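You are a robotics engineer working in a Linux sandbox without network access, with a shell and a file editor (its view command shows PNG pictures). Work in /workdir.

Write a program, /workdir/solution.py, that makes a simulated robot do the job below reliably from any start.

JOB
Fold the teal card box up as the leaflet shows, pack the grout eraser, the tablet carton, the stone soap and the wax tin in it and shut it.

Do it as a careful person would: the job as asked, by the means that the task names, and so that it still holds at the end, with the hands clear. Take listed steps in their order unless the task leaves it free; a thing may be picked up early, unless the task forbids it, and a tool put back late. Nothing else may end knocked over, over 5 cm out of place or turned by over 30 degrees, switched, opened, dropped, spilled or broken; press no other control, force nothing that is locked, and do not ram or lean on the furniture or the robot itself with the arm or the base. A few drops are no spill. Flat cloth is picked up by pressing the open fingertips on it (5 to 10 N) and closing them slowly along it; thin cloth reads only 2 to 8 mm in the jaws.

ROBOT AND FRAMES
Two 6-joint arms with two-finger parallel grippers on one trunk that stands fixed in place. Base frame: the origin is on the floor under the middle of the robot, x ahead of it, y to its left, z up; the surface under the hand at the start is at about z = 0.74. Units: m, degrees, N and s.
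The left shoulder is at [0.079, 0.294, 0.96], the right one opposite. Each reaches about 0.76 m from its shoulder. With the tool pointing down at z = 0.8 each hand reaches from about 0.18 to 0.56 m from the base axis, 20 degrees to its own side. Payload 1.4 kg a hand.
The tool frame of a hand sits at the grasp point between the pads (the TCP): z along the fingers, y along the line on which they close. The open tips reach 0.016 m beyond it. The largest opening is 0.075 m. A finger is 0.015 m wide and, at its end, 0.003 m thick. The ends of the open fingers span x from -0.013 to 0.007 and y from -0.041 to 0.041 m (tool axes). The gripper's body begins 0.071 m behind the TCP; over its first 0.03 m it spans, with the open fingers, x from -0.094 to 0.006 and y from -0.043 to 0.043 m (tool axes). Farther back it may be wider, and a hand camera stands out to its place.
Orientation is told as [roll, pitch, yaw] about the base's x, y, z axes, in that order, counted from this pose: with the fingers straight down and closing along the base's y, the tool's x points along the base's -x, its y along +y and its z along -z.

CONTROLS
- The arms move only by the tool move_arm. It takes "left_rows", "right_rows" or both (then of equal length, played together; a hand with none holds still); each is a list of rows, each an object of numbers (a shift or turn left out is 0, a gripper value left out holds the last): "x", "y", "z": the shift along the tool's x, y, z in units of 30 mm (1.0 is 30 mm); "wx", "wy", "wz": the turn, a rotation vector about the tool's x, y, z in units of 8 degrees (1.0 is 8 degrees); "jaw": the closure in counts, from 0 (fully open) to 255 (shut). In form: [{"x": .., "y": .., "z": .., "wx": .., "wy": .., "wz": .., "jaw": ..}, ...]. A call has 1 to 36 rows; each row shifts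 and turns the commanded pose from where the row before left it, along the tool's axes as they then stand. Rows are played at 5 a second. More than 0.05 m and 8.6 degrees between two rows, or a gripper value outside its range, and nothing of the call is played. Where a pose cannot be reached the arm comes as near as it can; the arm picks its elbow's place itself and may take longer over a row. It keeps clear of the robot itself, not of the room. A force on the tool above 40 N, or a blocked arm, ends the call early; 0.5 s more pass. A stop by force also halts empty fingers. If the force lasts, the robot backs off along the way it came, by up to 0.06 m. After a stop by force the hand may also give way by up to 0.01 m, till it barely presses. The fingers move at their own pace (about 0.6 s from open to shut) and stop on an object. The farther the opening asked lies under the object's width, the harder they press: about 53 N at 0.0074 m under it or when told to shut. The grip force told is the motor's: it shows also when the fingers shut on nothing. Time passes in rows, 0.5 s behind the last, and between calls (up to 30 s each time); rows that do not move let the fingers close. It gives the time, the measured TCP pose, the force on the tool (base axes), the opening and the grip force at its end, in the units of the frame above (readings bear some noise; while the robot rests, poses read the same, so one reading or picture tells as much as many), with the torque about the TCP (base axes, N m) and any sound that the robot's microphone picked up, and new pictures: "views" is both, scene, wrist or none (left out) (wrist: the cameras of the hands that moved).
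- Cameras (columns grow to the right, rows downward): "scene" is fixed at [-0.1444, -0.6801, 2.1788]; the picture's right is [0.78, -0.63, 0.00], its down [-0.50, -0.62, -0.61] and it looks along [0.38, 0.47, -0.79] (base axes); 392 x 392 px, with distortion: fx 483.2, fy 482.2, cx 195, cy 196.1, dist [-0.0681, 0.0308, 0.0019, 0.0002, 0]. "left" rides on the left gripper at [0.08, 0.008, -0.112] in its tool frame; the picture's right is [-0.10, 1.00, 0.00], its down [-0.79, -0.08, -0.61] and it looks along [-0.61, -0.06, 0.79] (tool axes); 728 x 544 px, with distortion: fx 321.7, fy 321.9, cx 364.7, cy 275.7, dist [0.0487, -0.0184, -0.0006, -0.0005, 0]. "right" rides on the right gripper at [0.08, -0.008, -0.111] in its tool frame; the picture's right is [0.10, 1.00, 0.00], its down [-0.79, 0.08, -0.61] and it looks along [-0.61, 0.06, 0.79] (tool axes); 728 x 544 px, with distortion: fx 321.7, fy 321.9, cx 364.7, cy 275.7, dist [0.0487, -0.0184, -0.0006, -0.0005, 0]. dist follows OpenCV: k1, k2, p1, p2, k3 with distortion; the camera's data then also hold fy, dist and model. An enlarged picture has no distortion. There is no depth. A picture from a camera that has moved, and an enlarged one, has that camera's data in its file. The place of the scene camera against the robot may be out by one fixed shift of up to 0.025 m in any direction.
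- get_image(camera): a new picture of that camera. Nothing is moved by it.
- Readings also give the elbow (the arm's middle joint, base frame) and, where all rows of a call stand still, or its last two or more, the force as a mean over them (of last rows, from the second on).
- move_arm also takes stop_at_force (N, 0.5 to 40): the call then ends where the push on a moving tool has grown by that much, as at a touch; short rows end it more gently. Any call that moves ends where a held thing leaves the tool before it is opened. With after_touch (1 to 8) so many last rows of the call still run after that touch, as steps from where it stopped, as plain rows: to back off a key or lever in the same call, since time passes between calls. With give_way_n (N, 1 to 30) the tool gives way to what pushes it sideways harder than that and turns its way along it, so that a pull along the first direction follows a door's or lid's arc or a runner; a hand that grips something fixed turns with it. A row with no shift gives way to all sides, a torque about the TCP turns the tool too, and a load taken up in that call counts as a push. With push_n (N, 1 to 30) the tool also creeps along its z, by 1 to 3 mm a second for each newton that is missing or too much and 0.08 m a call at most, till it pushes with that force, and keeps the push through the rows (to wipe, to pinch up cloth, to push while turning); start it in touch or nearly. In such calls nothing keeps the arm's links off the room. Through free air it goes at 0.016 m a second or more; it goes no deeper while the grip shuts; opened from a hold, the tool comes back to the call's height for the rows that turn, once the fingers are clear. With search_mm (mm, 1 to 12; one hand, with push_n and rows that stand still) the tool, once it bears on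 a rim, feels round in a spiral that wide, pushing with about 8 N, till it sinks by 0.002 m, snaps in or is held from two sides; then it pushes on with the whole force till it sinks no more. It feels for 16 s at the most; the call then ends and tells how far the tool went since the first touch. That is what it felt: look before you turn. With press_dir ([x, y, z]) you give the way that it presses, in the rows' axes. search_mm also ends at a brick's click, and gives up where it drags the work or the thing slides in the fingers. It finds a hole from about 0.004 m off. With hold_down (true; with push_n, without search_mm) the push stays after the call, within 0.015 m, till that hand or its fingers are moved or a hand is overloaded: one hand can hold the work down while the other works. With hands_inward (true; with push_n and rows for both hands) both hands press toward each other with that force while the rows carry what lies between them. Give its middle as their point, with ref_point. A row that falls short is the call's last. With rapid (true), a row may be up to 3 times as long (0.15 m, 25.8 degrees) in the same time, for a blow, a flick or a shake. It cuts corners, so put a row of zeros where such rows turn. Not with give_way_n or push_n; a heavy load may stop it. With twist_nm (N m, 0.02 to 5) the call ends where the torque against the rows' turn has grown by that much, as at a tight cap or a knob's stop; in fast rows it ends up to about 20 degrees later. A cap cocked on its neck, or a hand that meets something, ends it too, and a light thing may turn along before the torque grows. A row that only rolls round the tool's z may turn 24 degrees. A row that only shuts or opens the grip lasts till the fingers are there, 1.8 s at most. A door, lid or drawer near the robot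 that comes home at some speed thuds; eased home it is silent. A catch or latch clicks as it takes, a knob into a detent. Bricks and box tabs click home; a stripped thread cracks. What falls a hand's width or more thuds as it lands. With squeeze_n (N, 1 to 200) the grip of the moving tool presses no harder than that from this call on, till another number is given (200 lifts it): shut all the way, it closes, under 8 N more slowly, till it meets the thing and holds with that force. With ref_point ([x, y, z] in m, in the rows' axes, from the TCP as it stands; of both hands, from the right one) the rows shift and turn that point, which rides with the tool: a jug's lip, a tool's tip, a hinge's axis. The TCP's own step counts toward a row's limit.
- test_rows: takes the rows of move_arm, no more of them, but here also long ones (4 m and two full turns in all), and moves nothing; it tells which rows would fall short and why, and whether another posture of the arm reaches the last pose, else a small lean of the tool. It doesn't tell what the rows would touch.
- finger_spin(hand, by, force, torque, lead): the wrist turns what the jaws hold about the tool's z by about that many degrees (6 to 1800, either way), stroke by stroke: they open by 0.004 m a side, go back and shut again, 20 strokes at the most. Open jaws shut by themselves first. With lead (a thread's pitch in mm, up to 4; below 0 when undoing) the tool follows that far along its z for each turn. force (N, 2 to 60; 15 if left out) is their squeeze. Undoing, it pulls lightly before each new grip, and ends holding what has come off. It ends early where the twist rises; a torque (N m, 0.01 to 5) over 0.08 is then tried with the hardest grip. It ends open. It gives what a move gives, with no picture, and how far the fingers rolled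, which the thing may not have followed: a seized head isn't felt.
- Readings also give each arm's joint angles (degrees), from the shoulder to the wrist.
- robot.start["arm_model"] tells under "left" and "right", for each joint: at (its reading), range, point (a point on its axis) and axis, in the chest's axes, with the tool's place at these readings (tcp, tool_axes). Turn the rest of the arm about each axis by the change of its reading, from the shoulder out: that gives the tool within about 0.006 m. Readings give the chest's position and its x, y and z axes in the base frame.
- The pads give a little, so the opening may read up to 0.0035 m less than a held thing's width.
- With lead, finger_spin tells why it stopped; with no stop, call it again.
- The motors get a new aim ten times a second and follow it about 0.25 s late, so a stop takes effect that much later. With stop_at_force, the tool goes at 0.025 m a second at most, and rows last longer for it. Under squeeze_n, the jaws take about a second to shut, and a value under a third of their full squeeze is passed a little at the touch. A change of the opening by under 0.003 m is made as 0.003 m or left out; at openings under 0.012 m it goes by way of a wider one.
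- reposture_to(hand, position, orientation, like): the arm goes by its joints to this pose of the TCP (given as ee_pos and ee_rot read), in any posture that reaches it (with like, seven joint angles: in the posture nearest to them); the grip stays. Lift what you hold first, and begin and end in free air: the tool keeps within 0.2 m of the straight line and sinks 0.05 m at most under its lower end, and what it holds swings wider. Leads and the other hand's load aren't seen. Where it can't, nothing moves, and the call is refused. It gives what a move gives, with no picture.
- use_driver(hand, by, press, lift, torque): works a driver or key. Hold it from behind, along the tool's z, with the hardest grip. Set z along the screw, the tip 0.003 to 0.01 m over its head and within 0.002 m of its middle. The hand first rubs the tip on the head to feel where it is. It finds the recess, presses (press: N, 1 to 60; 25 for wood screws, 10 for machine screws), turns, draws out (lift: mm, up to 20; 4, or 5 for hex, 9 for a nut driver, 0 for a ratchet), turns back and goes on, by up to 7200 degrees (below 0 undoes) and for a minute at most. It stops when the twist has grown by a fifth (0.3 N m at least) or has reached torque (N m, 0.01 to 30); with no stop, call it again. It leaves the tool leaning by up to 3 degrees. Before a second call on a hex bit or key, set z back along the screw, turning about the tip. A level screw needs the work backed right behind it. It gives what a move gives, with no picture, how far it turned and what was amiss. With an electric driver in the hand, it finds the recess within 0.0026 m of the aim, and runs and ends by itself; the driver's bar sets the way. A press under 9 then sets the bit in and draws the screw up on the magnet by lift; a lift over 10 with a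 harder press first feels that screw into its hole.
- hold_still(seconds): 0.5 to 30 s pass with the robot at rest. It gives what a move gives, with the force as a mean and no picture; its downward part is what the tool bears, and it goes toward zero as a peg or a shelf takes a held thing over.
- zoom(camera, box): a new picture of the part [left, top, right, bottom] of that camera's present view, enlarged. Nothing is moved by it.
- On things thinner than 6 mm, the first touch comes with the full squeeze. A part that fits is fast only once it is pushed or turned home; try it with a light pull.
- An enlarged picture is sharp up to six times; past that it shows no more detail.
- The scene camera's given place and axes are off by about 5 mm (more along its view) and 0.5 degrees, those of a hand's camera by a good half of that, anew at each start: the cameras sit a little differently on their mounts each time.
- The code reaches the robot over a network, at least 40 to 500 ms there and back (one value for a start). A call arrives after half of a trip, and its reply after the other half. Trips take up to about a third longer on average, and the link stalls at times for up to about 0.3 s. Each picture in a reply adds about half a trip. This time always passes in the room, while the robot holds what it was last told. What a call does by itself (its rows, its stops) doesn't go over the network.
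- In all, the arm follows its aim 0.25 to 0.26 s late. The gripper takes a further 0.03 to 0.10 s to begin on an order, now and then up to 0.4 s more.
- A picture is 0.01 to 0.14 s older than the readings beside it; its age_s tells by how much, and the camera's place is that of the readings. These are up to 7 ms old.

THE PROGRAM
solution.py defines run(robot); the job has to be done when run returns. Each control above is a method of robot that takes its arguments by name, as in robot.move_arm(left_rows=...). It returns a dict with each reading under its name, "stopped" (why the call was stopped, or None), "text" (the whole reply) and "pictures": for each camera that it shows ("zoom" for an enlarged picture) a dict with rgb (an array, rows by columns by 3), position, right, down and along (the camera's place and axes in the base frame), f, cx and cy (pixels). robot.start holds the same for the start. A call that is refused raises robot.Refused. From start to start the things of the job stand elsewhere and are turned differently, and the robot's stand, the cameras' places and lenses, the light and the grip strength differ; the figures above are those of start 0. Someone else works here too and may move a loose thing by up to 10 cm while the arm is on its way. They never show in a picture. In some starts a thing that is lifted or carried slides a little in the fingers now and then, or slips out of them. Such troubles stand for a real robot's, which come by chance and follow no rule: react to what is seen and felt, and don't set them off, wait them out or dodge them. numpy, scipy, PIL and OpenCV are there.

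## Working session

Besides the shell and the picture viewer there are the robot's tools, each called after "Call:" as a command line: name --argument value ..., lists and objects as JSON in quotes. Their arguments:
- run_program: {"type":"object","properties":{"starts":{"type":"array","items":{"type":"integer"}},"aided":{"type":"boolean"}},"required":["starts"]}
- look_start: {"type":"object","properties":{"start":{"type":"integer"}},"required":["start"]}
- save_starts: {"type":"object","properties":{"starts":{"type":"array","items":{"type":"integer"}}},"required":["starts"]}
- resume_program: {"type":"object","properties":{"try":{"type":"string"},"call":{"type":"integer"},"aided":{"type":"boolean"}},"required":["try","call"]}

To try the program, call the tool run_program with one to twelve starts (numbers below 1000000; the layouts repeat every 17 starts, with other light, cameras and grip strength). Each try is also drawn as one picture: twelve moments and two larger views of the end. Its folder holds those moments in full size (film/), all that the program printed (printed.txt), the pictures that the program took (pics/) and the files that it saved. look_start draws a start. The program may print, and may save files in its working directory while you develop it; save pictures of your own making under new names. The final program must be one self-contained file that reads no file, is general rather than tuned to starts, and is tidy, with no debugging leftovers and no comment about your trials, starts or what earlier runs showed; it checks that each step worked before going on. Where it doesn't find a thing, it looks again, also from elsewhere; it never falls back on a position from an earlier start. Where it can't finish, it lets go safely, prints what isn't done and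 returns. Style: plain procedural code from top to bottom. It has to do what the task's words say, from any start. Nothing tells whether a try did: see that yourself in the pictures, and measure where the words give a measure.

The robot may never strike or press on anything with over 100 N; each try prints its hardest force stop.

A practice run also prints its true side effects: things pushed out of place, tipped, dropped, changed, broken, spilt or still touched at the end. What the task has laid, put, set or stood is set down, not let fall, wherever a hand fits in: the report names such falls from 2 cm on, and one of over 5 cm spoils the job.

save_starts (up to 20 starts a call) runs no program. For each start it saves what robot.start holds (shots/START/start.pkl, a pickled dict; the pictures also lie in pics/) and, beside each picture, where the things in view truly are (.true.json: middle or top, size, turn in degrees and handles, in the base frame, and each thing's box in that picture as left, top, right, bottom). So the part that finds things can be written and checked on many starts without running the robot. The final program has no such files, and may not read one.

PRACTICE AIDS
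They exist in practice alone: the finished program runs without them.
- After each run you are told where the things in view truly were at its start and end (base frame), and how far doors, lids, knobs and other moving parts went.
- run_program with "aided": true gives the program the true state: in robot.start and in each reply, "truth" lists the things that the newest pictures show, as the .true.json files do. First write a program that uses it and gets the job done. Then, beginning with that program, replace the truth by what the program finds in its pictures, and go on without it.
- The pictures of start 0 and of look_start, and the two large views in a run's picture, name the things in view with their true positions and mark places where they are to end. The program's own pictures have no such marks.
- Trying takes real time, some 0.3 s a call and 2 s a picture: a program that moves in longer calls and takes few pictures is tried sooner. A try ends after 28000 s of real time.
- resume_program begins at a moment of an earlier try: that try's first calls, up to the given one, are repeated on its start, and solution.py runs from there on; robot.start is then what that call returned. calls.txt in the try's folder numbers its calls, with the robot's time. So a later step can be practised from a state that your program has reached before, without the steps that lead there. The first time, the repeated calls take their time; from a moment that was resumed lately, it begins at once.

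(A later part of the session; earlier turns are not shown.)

View /workdir/runs/035_start10/film.png

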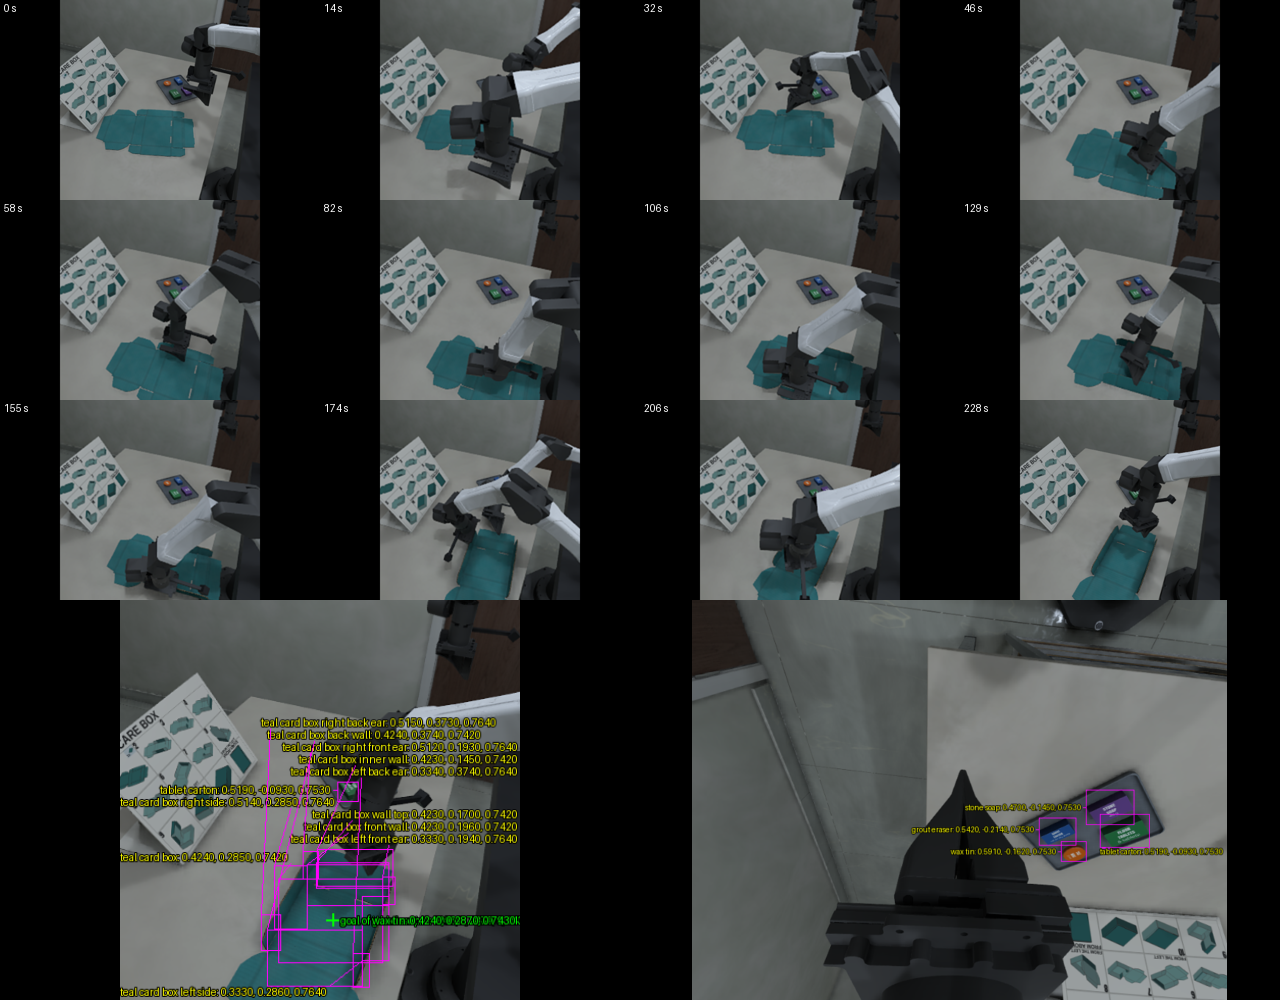

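```bash
cd /workdir; ls; ls src dev; wc -l src/*.py dev/*.py
```

```text
__pycache__
dev
pics
runs
shots
solution.py
src
start0
dev:
cal1.py
cal2.py
cal3.py
cal4.py
devlib.py
dry.py
e1.py
e10.py
e11.py
e12.py
e13.py
e2.py
e3.py
e4.py
e5.py
e6.py
e7.py
e8.py
e9.py
f1.py
f2.py
f3.py
f4.py
f5.py
f6.py
f7.py
f8.py
fit0.py
fits.pkl
g1.py
g2.py
g3.py
geo.py
gs.py
h1.py
i1.py
i2.py
i3.py
i4.py
idk.py
j1.py
k1.py
k2.py
k3.py
k4.py
k5.py
kin.py
last.sh
lay.py
lay2.py
laydata.py
layouts.png
lib0.py
logs.sh
m.py
m0.py
m1.py
mk.sh
mont.py
o.png
o2.png
ortho.npy
ortho.py
reach.py
rect.py
rep.sh
rs.py
scenes.png
sim.py

src:
a_core.py
b_box.py
c_vision.py
d_moves.py
e_fold.py
f_pack.py
g_main.py
   312 src/a_core.py
    97 src/b_box.py
    95 src/c_vision.py
   147 src/d_moves.py
   248 src/e_fold.py
    55 src/f_pack.py
    89 src/g_main.py
    43 dev/cal1.py
    10 dev/cal2.py
    26 dev/cal3.py
    27 dev/cal4.py
   115 dev/devlib.py
    16 dev/dry.py
    28 dev/e1.py
    29 dev/e10.py
    22 dev/e11.py
    26 dev/e12.py
    20 dev/e13.py
    12 dev/e2.py
    18 dev/e3.py
    14 dev/e4.py
    17 dev/e5.py
    20 dev/e6.py
    21 dev/e7.py
    25 dev/e8.py
    31 dev/e9.py
     9 dev/f1.py
    20 dev/f2.py
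    22 dev/f3.py
     8 dev/f4.py
    17 dev/f5.py
    18 dev/f6.py
    17 dev/f7.py
    20 dev/f8.py
    56 dev/fit0.py
    34 dev/g1.py
    24 dev/g2.py
    15 dev/g3.py
    14 dev/geo.py
    19 dev/gs.py
     9 dev/h1.py
    13 dev/i1.py
     3 dev/i2.py
    16 dev/i3.py
    24 dev/i4.py
    12 dev/idk.py
    19 dev/j1.py
     7 dev/k1.py
     5 dev/k2.py
    11 dev/k3.py
     6 dev/k4.py
     4 dev/k5.py
    28 dev/kin.py
    19 dev/lay.py
    14 dev/lay2.py
     9 dev/laydata.py
   144 dev/lib0.py
    11 dev/m.py
     2 dev/m0.py
    22 dev/m1.py
    21 dev/mont.py
    24 dev/ortho.py
    15 dev/reach.py
    26 dev/rect.py
     7 dev/rs.py
   150 dev/sim.py
  2477 total
```

```bash
cd /workdir; cat src/a_core.py src/b_box.py
```

```text
from itertools import product
from types import SimpleNamespace

import cv2
import numpy as np
from scipy.ndimage import map_coordinates
from scipy.optimize import least_squares
from scipy.spatial.transform import Rotation

# Lengths are in mm, forces in N and angles in degrees; only joint angles are in radians.
HANDS = ("left", "right")
OTHER = {"left": "right", "right": "left"}
SIDE = {"left": 1, "right": -1}
X, Y, Z = np.eye(3)
TABLE = 740.0
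TIP = np.array([-1.5, 0.0, 16.0])
STIFFNESS = np.array([75, 75, 80, 15, 11, 10]) * 1000.0
FRICTION_LAG = np.radians([0.15, 0.8, 0.7, 0.4, 0.4, 0.4])
FLEX = np.array([0, 0.9, 0.5, 7.5, 0, 0]) * 1e-6
BACKLASH = np.radians([0, 0, 0, 0.15, 0.25, 0.25])
USUAL_ERRORS = np.r_[np.zeros(13), -0.7, np.zeros(3)]
ERROR_SPREAD = np.r_[0.5, 0.4, 0.5, 2, 1.5, 2.5, [0.22] * 3, [2.7] * 3, 0.3, 0.25, 10, 5, 2]

world = SimpleNamespace()


class Trouble(Exception):
    """A step that could not be brought off."""


# ---------------------------------------------------------------- geometry

def vec(*v):
    return np.array(v, float)


def unit(v):
    return np.asarray(v, float) / np.linalg.norm(v)


def turn(rotation_vector):
    return cv2.Rodrigues(np.radians(np.asarray(rotation_vector, float)))[0]


def turn_of(R):
    return np.degrees(Rotation.from_matrix(R).as_rotvec())


def pose(R=np.eye(3), p=(0, 0, 0)):
    T = np.eye(4)
    T[:3, :3], T[:3, 3] = R, p
    return T


def apply(T, points):
    return np.asarray(points, float) @ T[:3, :3].T + T[:3, 3]


def inverse(T):
    return pose(T[:3, :3].T, -T[:3, :3].T @ T[:3, 3])


def about(point, rotation_vector):
    R = turn(rotation_vector)
    return pose(R, point - R @ point)


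def nudge(six):
    return pose(turn(six[:3]), six[3:])


def tool(z, x):
    """Tool axes with the fingers along z and the camera's side toward x."""
    z = unit(z)
    x = unit(np.asarray(x, float) - z * np.dot(z, x))
    return np.stack([x, np.cross(z, x), z], 1)


def leaning(toward, angle, x):
    """Tool axes that lean from straight down toward a direction, with the camera's side toward x."""
    return tool(-Z * np.cos(np.radians(angle)) - unit(toward) * np.sin(np.radians(angle)), x)


def on_table(x, y, yaw):
    return pose(turn(yaw * Z), (x, y, TABLE))


def yaw_of(T):
    return np.degrees(np.arctan2(T[1, 0], T[0, 0]))


def heading(angle):
    return vec(np.cos(np.radians(angle)), np.sin(np.radians(angle)), 0)


# ---------------------------------------------------------------- arms

def make_arm(start, hand):
    model, used = start["arm_model"][hand], [0, 1, 3, 4, 5, 6]
    chest = pose(np.array(start["chest axes"]).T, np.array(start["chest position"]) * 1000)
    axes = np.array(model["axis"])[used] @ chest[:3, :3].T
    home = pose(Rotation.from_matrix(np.array(model["tool_axes"]).T).as_matrix(), np.array(model["tcp"]) * 1000)
    told = SimpleNamespace(zero=np.radians(model["at"])[used], limits=np.radians(model["range"])[used],
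                           points=apply(chest, np.array(model["point"])[used] * 1000),
                           axes=axes / np.linalg.norm(axes, axis=1)[:, None], home=chest @ home)
    return SimpleNamespace(**vars(told), told=told, jaw=0.0)


def set_errors(arm, errors):
    """Make the arm's true chain from the told one: joint offsets, the camera's seat, the base's tilt and shift."""
    told = arm.told
    base = pose(p=errors[14:]) @ about(told.points[0], (*errors[12:14], 0))
    arm.zero, arm.camera = told.zero - np.radians(errors[:6]), arm.seat @ nudge(errors[6:12])
    arm.points, arm.axes, arm.home = apply(base, told.points), told.axes @ base[:3, :3].T, base @ told.home


def chain(arm, q):
    """The tool's pose, and a point on each joint's axis with its direction."""
    R, t, points, axes = np.eye(3), np.zeros(3), np.empty((6, 3)), np.empty((6, 3))
    for i in range(6):
        points[i], axes[i] = R @ arm.points[i] + t, R @ arm.axes[i]
        R = R @ cv2.Rodrigues(arm.axes[i] * (q[i] - arm.zero[i]))[0]
        t = points[i] - R @ arm.points[i]
    return pose(R, t) @ arm.home, points, axes


def cross(a, b):
    return a[..., [1, 2, 0]] * b[..., [2, 0, 1]] - a[..., [2, 0, 1]] * b[..., [1, 2, 0]]


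def solve_joints(arm, goal, q, rounds=40, margin=0.0):
    """Joint angles that bring the tool nearest to goal, and the miss that is left."""
    for _ in range(rounds):
        T, points, axes = chain(arm, q)
        miss = np.r_[goal[:3, 3] - T[:3, 3], 200 * cv2.Rodrigues(goal[:3, :3] @ T[:3, :3].T)[0].ravel()]
        if abs(miss).max() < 0.02:
            break
        J = np.hstack([cross(axes, T[:3, 3] - points), 200 * axes]).T
        step = np.linalg.solve(J.T @ J + 10 * np.eye(6), J.T @ miss)
        q = np.clip(q + step * min(1, 0.4 / abs(step).max()), arm.limits[:, 0] + margin, arm.limits[:, 1] - margin)
    return q, np.linalg.norm(miss)


def sag(arm, q):
    """How far the links hang beyond the motors' readings under their own weight."""
    T, points, axes = chain(arm, q)
    torque = np.zeros(6)
    for mass, centre, last in ((0.9, points[1:3].mean(0), 1), (1.2, points[2:4].mean(0), 2),
                               (0.4, points[4], 3), (0.7, apply(T, (-40, 0, -130)), 5)):
        torque[:last + 1] += (cross(axes, centre - points) @ (-9.81 * mass * Z))[:last + 1]
    return FLEX * torque + BACKLASH * np.tanh(torque / 100)


def read_pose(hand):
    R = Rotation.from_euler("xyz", world.reply[hand + "_ee_rot"], degrees=True).as_matrix() @ np.diag([-1, 1, -1])
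    return pose(R, np.array(world.reply[hand + "_ee_pos"]) * 1000)


def read_joints(hand):
    rough = np.radians(world.reply[hand + "_joint angles"])[[0, 1, 3, 4, 5, 6]]
    return solve_joints(world.arms[hand].told, read_pose(hand), rough, 3)[0]


def true_joints(hand):
    arm, q = world.arms[hand], read_joints(hand)
    return q + sag(arm, q)


def tool_pose(hand):
    return chain(world.arms[hand], true_joints(hand))[0]


def rebase(hand):
    """Take up planning from where the arm now rests."""
    arm = world.arms[hand]
    arm.command, arm.q, arm.trim = read_pose(hand), true_joints(hand), np.zeros(6)
    arm.push, arm.lag = np.zeros(6), np.zeros(6)


def begin(robot):
    world.robot, world.reply = robot, robot.start
    world.folds, world.obstacles = dict.fromkeys(PANELS, 0.0), np.zeros((0, 3))
    world.arms = {hand: make_arm(robot.start, hand) for hand in HANDS}
    for hand, arm in world.arms.items():
        arm.seat = inverse(read_pose(hand)) @ camera_pose(robot.start["pictures"][hand])
        set_errors(arm, USUAL_ERRORS)
        rebase(hand)


# ---------------------------------------------------------------- motion

def way(p, R, force=(0, 0, 0), at=TIP, jaw=None, step=20, rows=1, moment=(0, 0, 0)):
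    """A waypoint in the box's frame: the tool's point `at` goes to p and pushes there with `force`."""
    return SimpleNamespace(p=np.asarray(p, float), R=R, force=np.asarray(force, float), at=np.asarray(at, float),
                           jaw=jaw, step=step, rows=rows, moment=np.asarray(moment, float))


def placed(frame, ways):
    """Waypoints given in another frame."""
    R = frame[:3, :3]
    return [way(apply(frame, w.p), R @ w.R, R @ w.force, w.at, w.jaw, w.step, w.rows, R @ w.moment) for w in ways]


def trace(hand, ways, q, push, box):
    """Joint angles, joint loads and jaw orders, row by row, for straight runs through the waypoints."""
    arm, out, worst = world.arms[hand], [], 0.0
    for w in ways:
        T = chain(arm, q)[0]
        p0, p1, spin = apply(T, w.at), apply(box, w.p), turn_of(box[:3, :3] @ w.R @ T[:3, :3].T)
        n = int(np.ceil(max(w.rows, np.linalg.norm(p1 - p0) / w.step, np.linalg.norm(spin) / 7)))
        before = push
        for s in np.arange(1, n + 1) / n:
            R, p = turn(spin * s) @ T[:3, :3], p0 + (p1 - p0) * s
            q, miss = solve_joints(arm, pose(R, p - R @ w.at), q)
            _, points, axes = chain(arm, q)
            load = cross(axes, p - points) @ box[:3, :3] @ w.force + axes @ box[:3, :3] @ w.moment
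            push, worst = before * (1 - s) + load * s, max(worst, miss)
            out.append((q, push, w.jaw))
    return out, worst


def commands(hand, samples, reach, swing):
    """Rows that lead the soft joints through the samples, ahead by their friction and load."""
    arm, rows = world.arms[hand], []
    for q, push, jaw in samples:
        arm.lag = np.clip(arm.lag + (q - arm.q) / np.radians(0.15), -1, 1)
        arm.trim = arm.trim * np.exp(-abs(q - arm.q) / np.radians(4))
        arm.q, arm.push = q, push
        aim = q - sag(arm, q) + push / STIFFNESS + arm.lag * FRICTION_LAG + arm.trim
        goal = chain(arm.told, np.clip(aim, *arm.limits.T))[0]
        change = inverse(arm.command) @ goal
        shift, spin = change[:3, 3], turn_of(change[:3, :3])
        n = int(np.ceil(max(1, np.linalg.norm(shift) / reach, np.linalg.norm(spin) / swing)))
        group = []
        for i in range(n):
            values = np.r_[turn(-spin * i / n) @ shift / n / 30, spin / n / 8]
            group.append(dict(zip(("x", "y", "z", "wx", "wy", "wz"), map(float, values))))
        if jaw is not None:
            arm.jaw = group[0]["jaw"] = float(np.clip(255 * (1 - jaw / 75), 0, 255))
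        rows.append(group)
        arm.command = goal
    return rows


def play(samples, **options):
    """Play the hands' samples together; returns why they were stopped, if they were."""
    limits = (140, 24) if options.get("rapid") else (48, 8.3)
    groups = {hand: commands(hand, s, *limits) for hand, s in samples.items()}
    rows = {hand: [] for hand in groups}
    for i in range(max(map(len, groups.values()))):
        for hand in groups:
            rows[hand] += groups[hand][i] if i < len(groups[hand]) else []
        longest = max(map(len, rows.values()))
        for hand in groups:
            rows[hand] += [{"x": 0.0}] * (longest - len(rows[hand]))
    for i in range(0, longest, 36):
        world.reply = world.robot.move_arm(**{hand + "_rows": r[i:i + 36] for hand, r in rows.items()}, **options)
        if "out of reach" in world.reply["text"]:
            world.reply["stopped"] = "out of reach"
        if world.reply["stopped"]:
            for hand in HANDS:
                rebase(hand)
            break
    return world.reply["stopped"]


def move(hand, ways, **options):
    arm = world.arms[hand]
    samples, miss = trace(hand, ways, arm.q, arm.push, world.box)
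    if miss > 8:
        raise Trouble(f"the {hand} hand can't reach")
    stopped = play({hand: samples}, **options)
    if stopped:
        raise Trouble(stopped)


def wait(seconds):
    world.reply = world.robot.hold_still(seconds=seconds)


def settle(hand, within=1.2, at=TIP):
    """Work off what friction has left of the last move; only in free air."""
    arm = world.arms[hand]
    for _ in range(4):
        q = true_joints(hand)
        if np.linalg.norm(apply(chain(arm, q)[0], at) - apply(chain(arm, arm.q)[0], at)) < within:
            return
        short = arm.q - q
        matters = abs(short) > np.radians([0.05, 0.08, 0.08, 0.15, 0.15, 0.3])
        onward = matters & (short * arm.lag > 0)
        arm.trim = np.where(onward, arm.trim + 0.6 * short, np.where(matters, 0, arm.trim))
        arm.lag = np.where(matters & ~onward, np.sign(short), arm.lag)
        play({hand: [(arm.q, arm.push, None)] * 2})


def joint_run(start, goal, pace=14):
    """A straight run in joint space, row by row."""
    n = int(np.ceil(max(1, (np.degrees(abs(goal - start)) * (1.6, 1.6, 1.3, 1, 1, 0.7)).max() / pace)))
    return np.linspace(start, goal, n + 1)[1:]


def in_box(hand, at=TIP):
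    """Where a point of the tool is, and the tool's axes, in the box's frame."""
    T = inverse(world.box) @ tool_pose(hand)
    return apply(T, at), T[:3, :3]


def finger(sign, opening=75.0):
    """The inner edge of one fingertip, in the tool's frame."""
    return TIP + sign * opening / 2 * Y


# ---------------------------------------------------------------- the box

CARD = 2.8


def mirrored(half):
    return half + [(-x, y) for x, y in half[::-1]]


def make_panels():
    """Each panel of the flat blank: its parent, a point on its crease, the crease's direction and its outline."""
    panels = {
        "floor": (None, None, None, mirrored([(86.5, -66.5), (86.5, 66.5)])),
        "front": ("floor", (0, -66.5), -X, mirrored([(88.3, -111.8), (88.3, -66.5)])),
        "top": ("front", (0, -111.8), -X, mirrored([(83.7, -118.4), (84, -111.8)])),
        "inner": ("top", (0, -118.4), -X, mirrored([(29.3, -161.6), (32.5, -164.6), (62.7, -164.6), (66, -161.6),
                                                    (80.7, -161.6), (83.7, -118.4)])),
        "back": ("floor", (0, 66.5), X, mirrored([(86.5, 66.5), (86.5, 112)])),
        "lid": ("back", (0, 112), X, mirrored([(82.7, 112), (82.7, 234.5)])),
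        "flap": ("lid", (0, 234.5), X, mirrored([(77, 234.5), (65.2, 270.8)])),
    }
    for s, mark in ((1, "+"), (-1, "-")):
        for name, parent, point, axis, outline in (
                ("side", "floor", (86.5, 0), -s * Y, [(86.5, -63.3), (131.4, -63.3), (131.4, 63.3), (86.5, 63.3)]),
                ("front ear", "side" + mark, (110, -63.3), -X,
                 [(90, -121.8), (119.5, -121.8), (129.6, -101.3), (129.6, -63.3), (90, -63.3)]),
                ("back ear", "side" + mark, (110, 63.3), X,
                 [(90, 63.3), (129.5, 63.3), (129.5, 95.2), (119.5, 115.3), (90, 115.3)]),
                ("wing", "lid", (82.2, 185), -s * Y, [(82.7, 118), (89.5, 119.8), (97, 125), (103.7, 132.2), (111.5, 144),
                                                    (118.7, 158.4), (118.7, 213), (82.7, 227.8)])):
            panels[name + mark] = (parent, (s * point[0], point[1]), axis, [(s * x, y) for x, y in outline][::s])
    return {name: SimpleNamespace(parent=parent, point=point and vec(*point, CARD / 2), axis=axis,
                                  outline=np.array(outline, float),
                                  length=parent and (np.subtract(outline, point) @ cross(Z, axis)[:2]).max())
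            for name, (parent, point, axis, outline) in panels.items()}


PANELS = make_panels()
SLOTS = [np.array([(s * 29.3, -62.4), (s * 29.3, -57.5), (s * 66.1, -57.5), (s * 66.1, -62.4)][::s]) for s in (1, -1)]


def panel_poses(folds):
    poses = {"floor": np.eye(4)}
    for name, panel in PANELS.items():
        if panel.parent:
            poses[name] = poses[panel.parent] @ about(panel.point, panel.axis * folds.get(name, 0))
    return poses


def crease_frame(name, folds=None):
    """The middle of a crease, with x across it as if its panel lay flat and z toward the inside of the box."""
    panel = PANELS[name]
    axes = np.stack([cross(Z, panel.axis), -panel.axis, Z], 1)
    return panel_poses(world.folds if folds is None else folds)[panel.parent] @ pose(axes, panel.point)


def along(angle):
    """The direction of a panel folded by this angle, in its crease's frame."""
    return vec(np.cos(np.radians(angle)), 0, np.sin(np.radians(angle)))


def box_points(folds):
    """Points round the edges of all panels, in the box's frame."""
    poses = panel_poses(folds)
    rims = {name: rim(panel.outline, 20)[0] for name, panel in PANELS.items()}
    return np.vstack([apply(poses[name], np.c_[points, np.full(len(points), CARD)]) for name, points in rims.items()])


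def within(outline, points):
    """Which of the points lie within the outline."""
    a, b = outline[:, None], np.roll(outline, -1, 0)[:, None]
    x, y = points[..., 0].ravel(), points[..., 1].ravel()
    straddles = (a[..., 1] > y) != (b[..., 1] > y)
    beyond = x < a[..., 0] + (y - a[..., 1]) * (b[..., 0] - a[..., 0]) / (b[..., 1] - a[..., 1] + 1e-9)
    return ((straddles & beyond).sum(0) % 2 == 1).reshape(points.shape[:-1])


def rim(outline, spacing):
    """Points along an anticlockwise outline, with the outward direction at each."""
    points, outward = [], []
    for a, b in zip(outline, np.roll(outline, -1, 0)):
        length = np.linalg.norm(b - a)
        along = (b - a) / length
        for s in np.arange(2.5, length - 2, spacing):
            points.append(a + along * s)
            outward.append((along[1], -along[0]))
    return np.array(points), np.array(outward)


def blank_rim():
    parts = [rim(outline, 3) for outline in [panel.outline for panel in PANELS.values()] + SLOTS]
    points, outward = map(np.vstack, zip(*parts))
    free = ~np.any([within(panel.outline, points + 4.5 * outward) for panel in PANELS.values()], 0)
    free[-len(parts[-1][0]) * 2:] = True
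    return np.c_[points[free], np.full(free.sum(), CARD)], np.c_[outward[free], np.zeros(free.sum())]
```

```bash
cd /workdir; cat src/c_vision.py src/d_moves.py
```

```text
# ---------------------------------------------------------------- pictures

def camera_pose(picture):
    R = Rotation.from_matrix(np.array([picture[k] for k in ("right", "down", "along")]).T).as_matrix()
    return pose(R, np.array(picture["position"]) * 1000)


def project(picture, points):
    """Pixels of points given in the camera's frame, and whether each is in the picture."""
    depth = np.maximum(points[..., 2], 1.0)
    x, y = points[..., 0] / depth, points[..., 1] / depth
    k1, k2, p1, p2, _ = picture.get("dist", np.zeros(5))
    r = np.minimum(x * x + y * y, 2.6)
    s = 1 + k1 * r + k2 * r * r
    u = picture["f"] * (x * s + 2 * p1 * x * y + p2 * (r + 2 * x * x)) + picture["cx"]
    v = picture.get("fy", picture["f"]) * (y * s + p1 * (r + 2 * y * y) + 2 * p2 * x * y) + picture["cy"]
    rows, columns = picture["rgb"].shape[:2]
    return np.stack([u, v], -1), (depth > 20) & (u > 3) & (v > 3) & (u < columns - 4) & (v < rows - 4)


def sample(image, pixels, order=1):
    return map_coordinates(image, [pixels[..., 1], pixels[..., 0]], order=order, mode="nearest")


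def take_shot(hand):
    """The picture in the last reply, with its colour maps and the arm's joints."""
    picture = world.reply["pictures"][hand]
    rgb = cv2.GaussianBlur(picture["rgb"].astype(np.float32), (0, 0), 0.8)
    colour, light = rgb[..., 1:].mean(-1) - rgb[..., 0], rgb.mean(-1)
    teal = colour / (light + 8)
    dark = cv2.morphologyEx(((teal < 0.3) & (light < 50)).astype(np.uint8), cv2.MORPH_OPEN, np.ones((5, 5)))
    return SimpleNamespace(hand=hand, picture=picture, colour=colour, light=light, teal=teal,
                           hidden=cv2.dilate(dark, np.ones((7, 7))), q=true_joints(hand))


def shot_pose(shot):
    arm = world.arms[shot.hand]
    return chain(arm, shot.q)[0] @ arm.camera


def find_edges(shot, points, outward, along, width):
    """For model edge points in the camera's frame: the card's edge nearest to each across its line."""
    pixels, ok = project(shot.picture, points)
    tangent = project(shot.picture, points + 0.1 * along)[0] - pixels
    normal = tangent[:, ::-1] * (1, -1) / (np.linalg.norm(tangent, axis=1)[:, None] + 1e-9)
    normal *= np.sign(((project(shot.picture, points + 0.1 * outward)[0] - pixels) * normal).sum(1))[:, None]
    offsets = np.arange(-width - 2, width + 2.1, 0.5)
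    line = pixels[:, None] + normal[:, None] * offsets[:, None]
    profile = sample(shot.colour, line) if width < 10 else 150 * np.clip(sample(shot.teal, line), 0.15, 0.5)
    drop, offsets = (profile[:, :-4] - profile[:, 4:]) * (1 - sample(shot.hidden, line, 0)[:, 2:-2]), offsets[2:-2]
    best = (drop * np.exp(-0.35 * (offsets / width) ** 2))[:, 1:-1].argmax(1) + 1
    a, b, c = (drop[np.arange(len(best)), best + k] for k in (-1, 0, 1))
    ok &= (b > 8) & (a > 0) & (c > 0) & (b >= a) & (b >= c)
    shift = offsets[best] + 0.25 * (a - c) / np.minimum(a - 2 * b + c, -1e-6)
    return pixels + normal * shift[:, None], normal, ok


def fit_blank(shot, view):
    """Refine the flat blank's pose in the camera's frame; gives it, its weight matrix and the points that agree."""
    points, outward = blank_rim()
    for width in (45, 30, 20, 12, 6, 4, 3, 3):
        out = outward @ view[:3, :3].T
        found, normal, ok = find_edges(shot, apply(view, points), out, cross(out, view[:3, 2]), width)
        if ok.sum() < 40:
            return view, None, 0

        def misses(x):
            pixels = project(shot.picture, apply(nudge(x) @ view, points[ok]))[0]
            return np.r_[((pixels - found[ok]) * normal[ok]).sum(1), x / (3, 3, 3, 10, 10, 10) * width / 4]

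        fit = least_squares(misses, np.zeros(6), loss="cauchy", f_scale=max(width / 8, 0.4))
        view = nudge(fit.x) @ view
    spread = np.linalg.inv(fit.jac.T @ fit.jac) * 2.0 + np.diag(vec(0.1, 0.1, 0.1, 0.4, 0.4, 0.4) ** 2)
    return view, np.linalg.cholesky(np.linalg.inv(spread)).T, (abs(fit.fun[:-6]) < 1).sum()


def calibrate(sightings):
    """Fit the joints' offsets, the cameras' seats and the blank's place to all sightings of the flat blank."""
    box, prior = world.box, np.r_[ERROR_SPREAD, ERROR_SPREAD, 30, 100, 100]

    def misses(x):
        for hand, errors in zip(HANDS, (x[:17], x[17:34])):
            set_errors(world.arms[hand], USUAL_ERRORS + errors)
        world.box = box @ nudge((0, 0, *x[34:], 0))
        out = []
        for shot, view, weight in sightings:
            error = inverse(shot_pose(shot)) @ world.box @ inverse(view)
            out.append(weight @ np.r_[np.degrees(cv2.Rodrigues(error[:3, :3])[0].ravel()), error[:3, 3]])
        return np.concatenate(out + [x / prior])

    fit = least_squares(misses, np.zeros(37), loss="soft_l1", f_scale=2, x_scale=prior)
    world.errors = fit.x
    return misses(fit.x)[:-37].reshape(-1, 6)


# ---------------------------------------------------------------- getting about

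HULL = np.array([(x, y, z) for z, xs, ys in ((16, (0,), (-40, 0, 40)), (-20, (-38, 4), (-45, 0, 45)),
                                             (-60, (-95, -45, 6), (-55, 0, 55)), (-105, (55, 105), (-24, 24)),
                                             (-150, (-75, -15), (-30, 30))) for x in xs for y in ys], float)
ELBOW = np.radians([20, 155])


def joints_for(hand, w, box=None, q=None, margin=2):
    """Joint angles for a waypoint, or None if it is not within easy reach."""
    arm, box = world.arms[hand], world.box if box is None else box
    R = box[:3, :3] @ w.R
    q, miss = solve_joints(arm, pose(R, apply(box, w.p) - R @ w.at), arm.zero if q is None else q, 60, np.radians(margin))
    return q if miss < 1 and ELBOW[0] < q[2] < ELBOW[1] else None


def clear_of_body(hand, q):
    motor, camera = apply(chain(world.arms[hand], q)[0], [(-44, 0, -125), (100, 0, -112)])
    return motor[0] > 240 and camera[0] > 170


def reachable(hand, ways, box=None, margin=4):
    q = None
    for w in ways:
        q = joints_for(hand, w, box, q, margin)
        if q is None or not clear_of_body(hand, q):
            return False
    return True


def headroom(hand, qs):
    """How far the hand stays above the table and all that is on it, at each of these joint angles."""
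    hull = np.array([apply(chain(world.arms[hand], q)[0], HULL) for q in qs])
    things = np.vstack([apply(world.box, box_points(world.folds)), world.obstacles])
    near = np.linalg.norm(hull[:, :, None, :2] - things[:, :2], axis=-1) < 30
    return (hull[..., 2] - np.where(near, things[:, 2], TABLE).max(-1)).min(-1)


def raised(hand, q, by):
    arm = world.arms[hand]
    return solve_joints(arm, pose(p=by * Z) @ chain(arm, q)[0], q, margin=0.03)[0]


def route(hand, goal):
    """Samples of a run to these joint angles that passes over everything."""
    start, best = world.arms[hand].q, None
    for height in (0, 40, 80, 140, 200):
        stops = [start, raised(hand, start, height), raised(hand, goal, height), goal] if height else [start, goal]
        room = headroom(hand, np.vstack([np.linspace(a, b, 10) for a, b in zip(stops, stops[1:])]))
        crossing = room[10:20] if height else room
        if best is None or crossing.min() > best[0]:
            best = crossing.min(), stops
        if best[0] > 15:
            break
    return best[1]


def travel(goals, jaw=None, **options):
    """Bring hands through free air to the given joint angles."""
    samples = {}
    for hand, goal in goals.items():
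        stops = route(hand, goal)
        samples[hand] = [(q, np.zeros(6), jaw) for a, b in zip(stops, stops[1:]) for q in joint_run(a, b)]
        samples[hand].append(samples[hand][-1])
    stopped = play(samples, rapid=True, **options)
    if stopped:
        raise Trouble(stopped)


def approach(hand, w):
    goal = joints_for(hand, w)
    if goal is None:
        raise Trouble(f"the {hand} hand can't reach")
    travel({hand: goal}, w.jaw)


def parking(hand):
    arm = world.arms[hand]
    return solve_joints(arm, pose(tool(-Z, -X), (300, SIDE[hand] * 430, 980)), arm.zero)[0]


def park(*hands):
    goals = {hand: parking(hand) for hand in hands if abs(world.arms[hand].q - parking(hand)).max() > 0.1}
    if goals:
        travel(goals)


def aimed(hand, at=TIP):
    """Where a point of the tool was last sent, and the tool's axes, in the box's frame."""
    arm = world.arms[hand]
    T = inverse(world.box) @ chain(arm, arm.q)[0]
    return apply(T, at), T[:3, :3]


def shoulderward(hand, frame=np.eye(4)):
    """The level direction to the hand's shoulder from a frame's origin, in that frame."""
    T = world.box @ frame
    return T[:3, :3].T @ unit((world.arms[hand].points[0] - T[:3, 3]) * (1, 1, 0))


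def hold_floor(hand, spot, R, press=14):
    """Pin the box's floor to the table with the shut fingertips."""
    approach(hand, way((*spot, 85), R, jaw=0))
    move(hand, [way((*spot, 10), R), way((*spot, CARD), R, -press * Z, rows=3)])


def lift_off(hand, height=85):
    p, R = aimed(hand)
    move(hand, [way(p, R, rows=2), way((*p[:2], height), R, step=35)])


def viewpoint(hand, target, azimuth, slant, distance, rise=18):
    """Joint angles from which the hand's camera sees the target above its fingers, or None."""
    arm = world.arms[hand]
    sight = arm.camera[:3, :3] @ vec(0, -np.sin(np.radians(rise)), np.cos(np.radians(rise)))
    R = leaning(heading(azimuth), slant, heading(azimuth)) @ tool(sight, X).T
    q = joints_for(hand, way(target - distance * R @ sight, R, at=arm.camera[:3, 3]), np.eye(4), margin=6)
    return q if q is not None and clear_of_body(hand, q) and headroom(hand, [q])[0] > 35 else None


def first_viewpoint(hand, target, azimuths, slants=(40, 32, 48, 22, 55), distances=(310, 370, 430)):
    for distance, slant, azimuth in product(distances, slants, azimuths):
        q = viewpoint(hand, target, azimuth, slant, distance)
        if q is not None:
            return q
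    return None


def spread_viewpoints(hand, target, count=7):
    """Viewpoints all round the target, in arm postures that differ as much as may be, in an order to visit them."""
    views = product(range(0, 360, 20), (4, 24, 40, 54), (230, 320))
    found = np.array([q for view in views if (q := viewpoint(hand, target, *view, rise=12)) is not None])
    chosen = []
    while len(chosen) < min(count, len(found)):
        gaps = np.linalg.norm((found[:, None] - (chosen or [found.mean(0)])) * (1.5, 1.5, 1.5, 1, 1, 0.5), axis=2)
        chosen.append(found[gaps.min(1).argmax()])
    order = [world.arms[hand].q]
    while chosen:
        order.append(chosen.pop(np.argmin([abs(q - order[-1]).max() for q in chosen])))
    return order[1:]


def look(hand, q=None):
    if q is not None:
        travel({hand: q})
    world.reply = world.reply | world.robot.get_image(camera=hand)
    return take_shot(hand)
```

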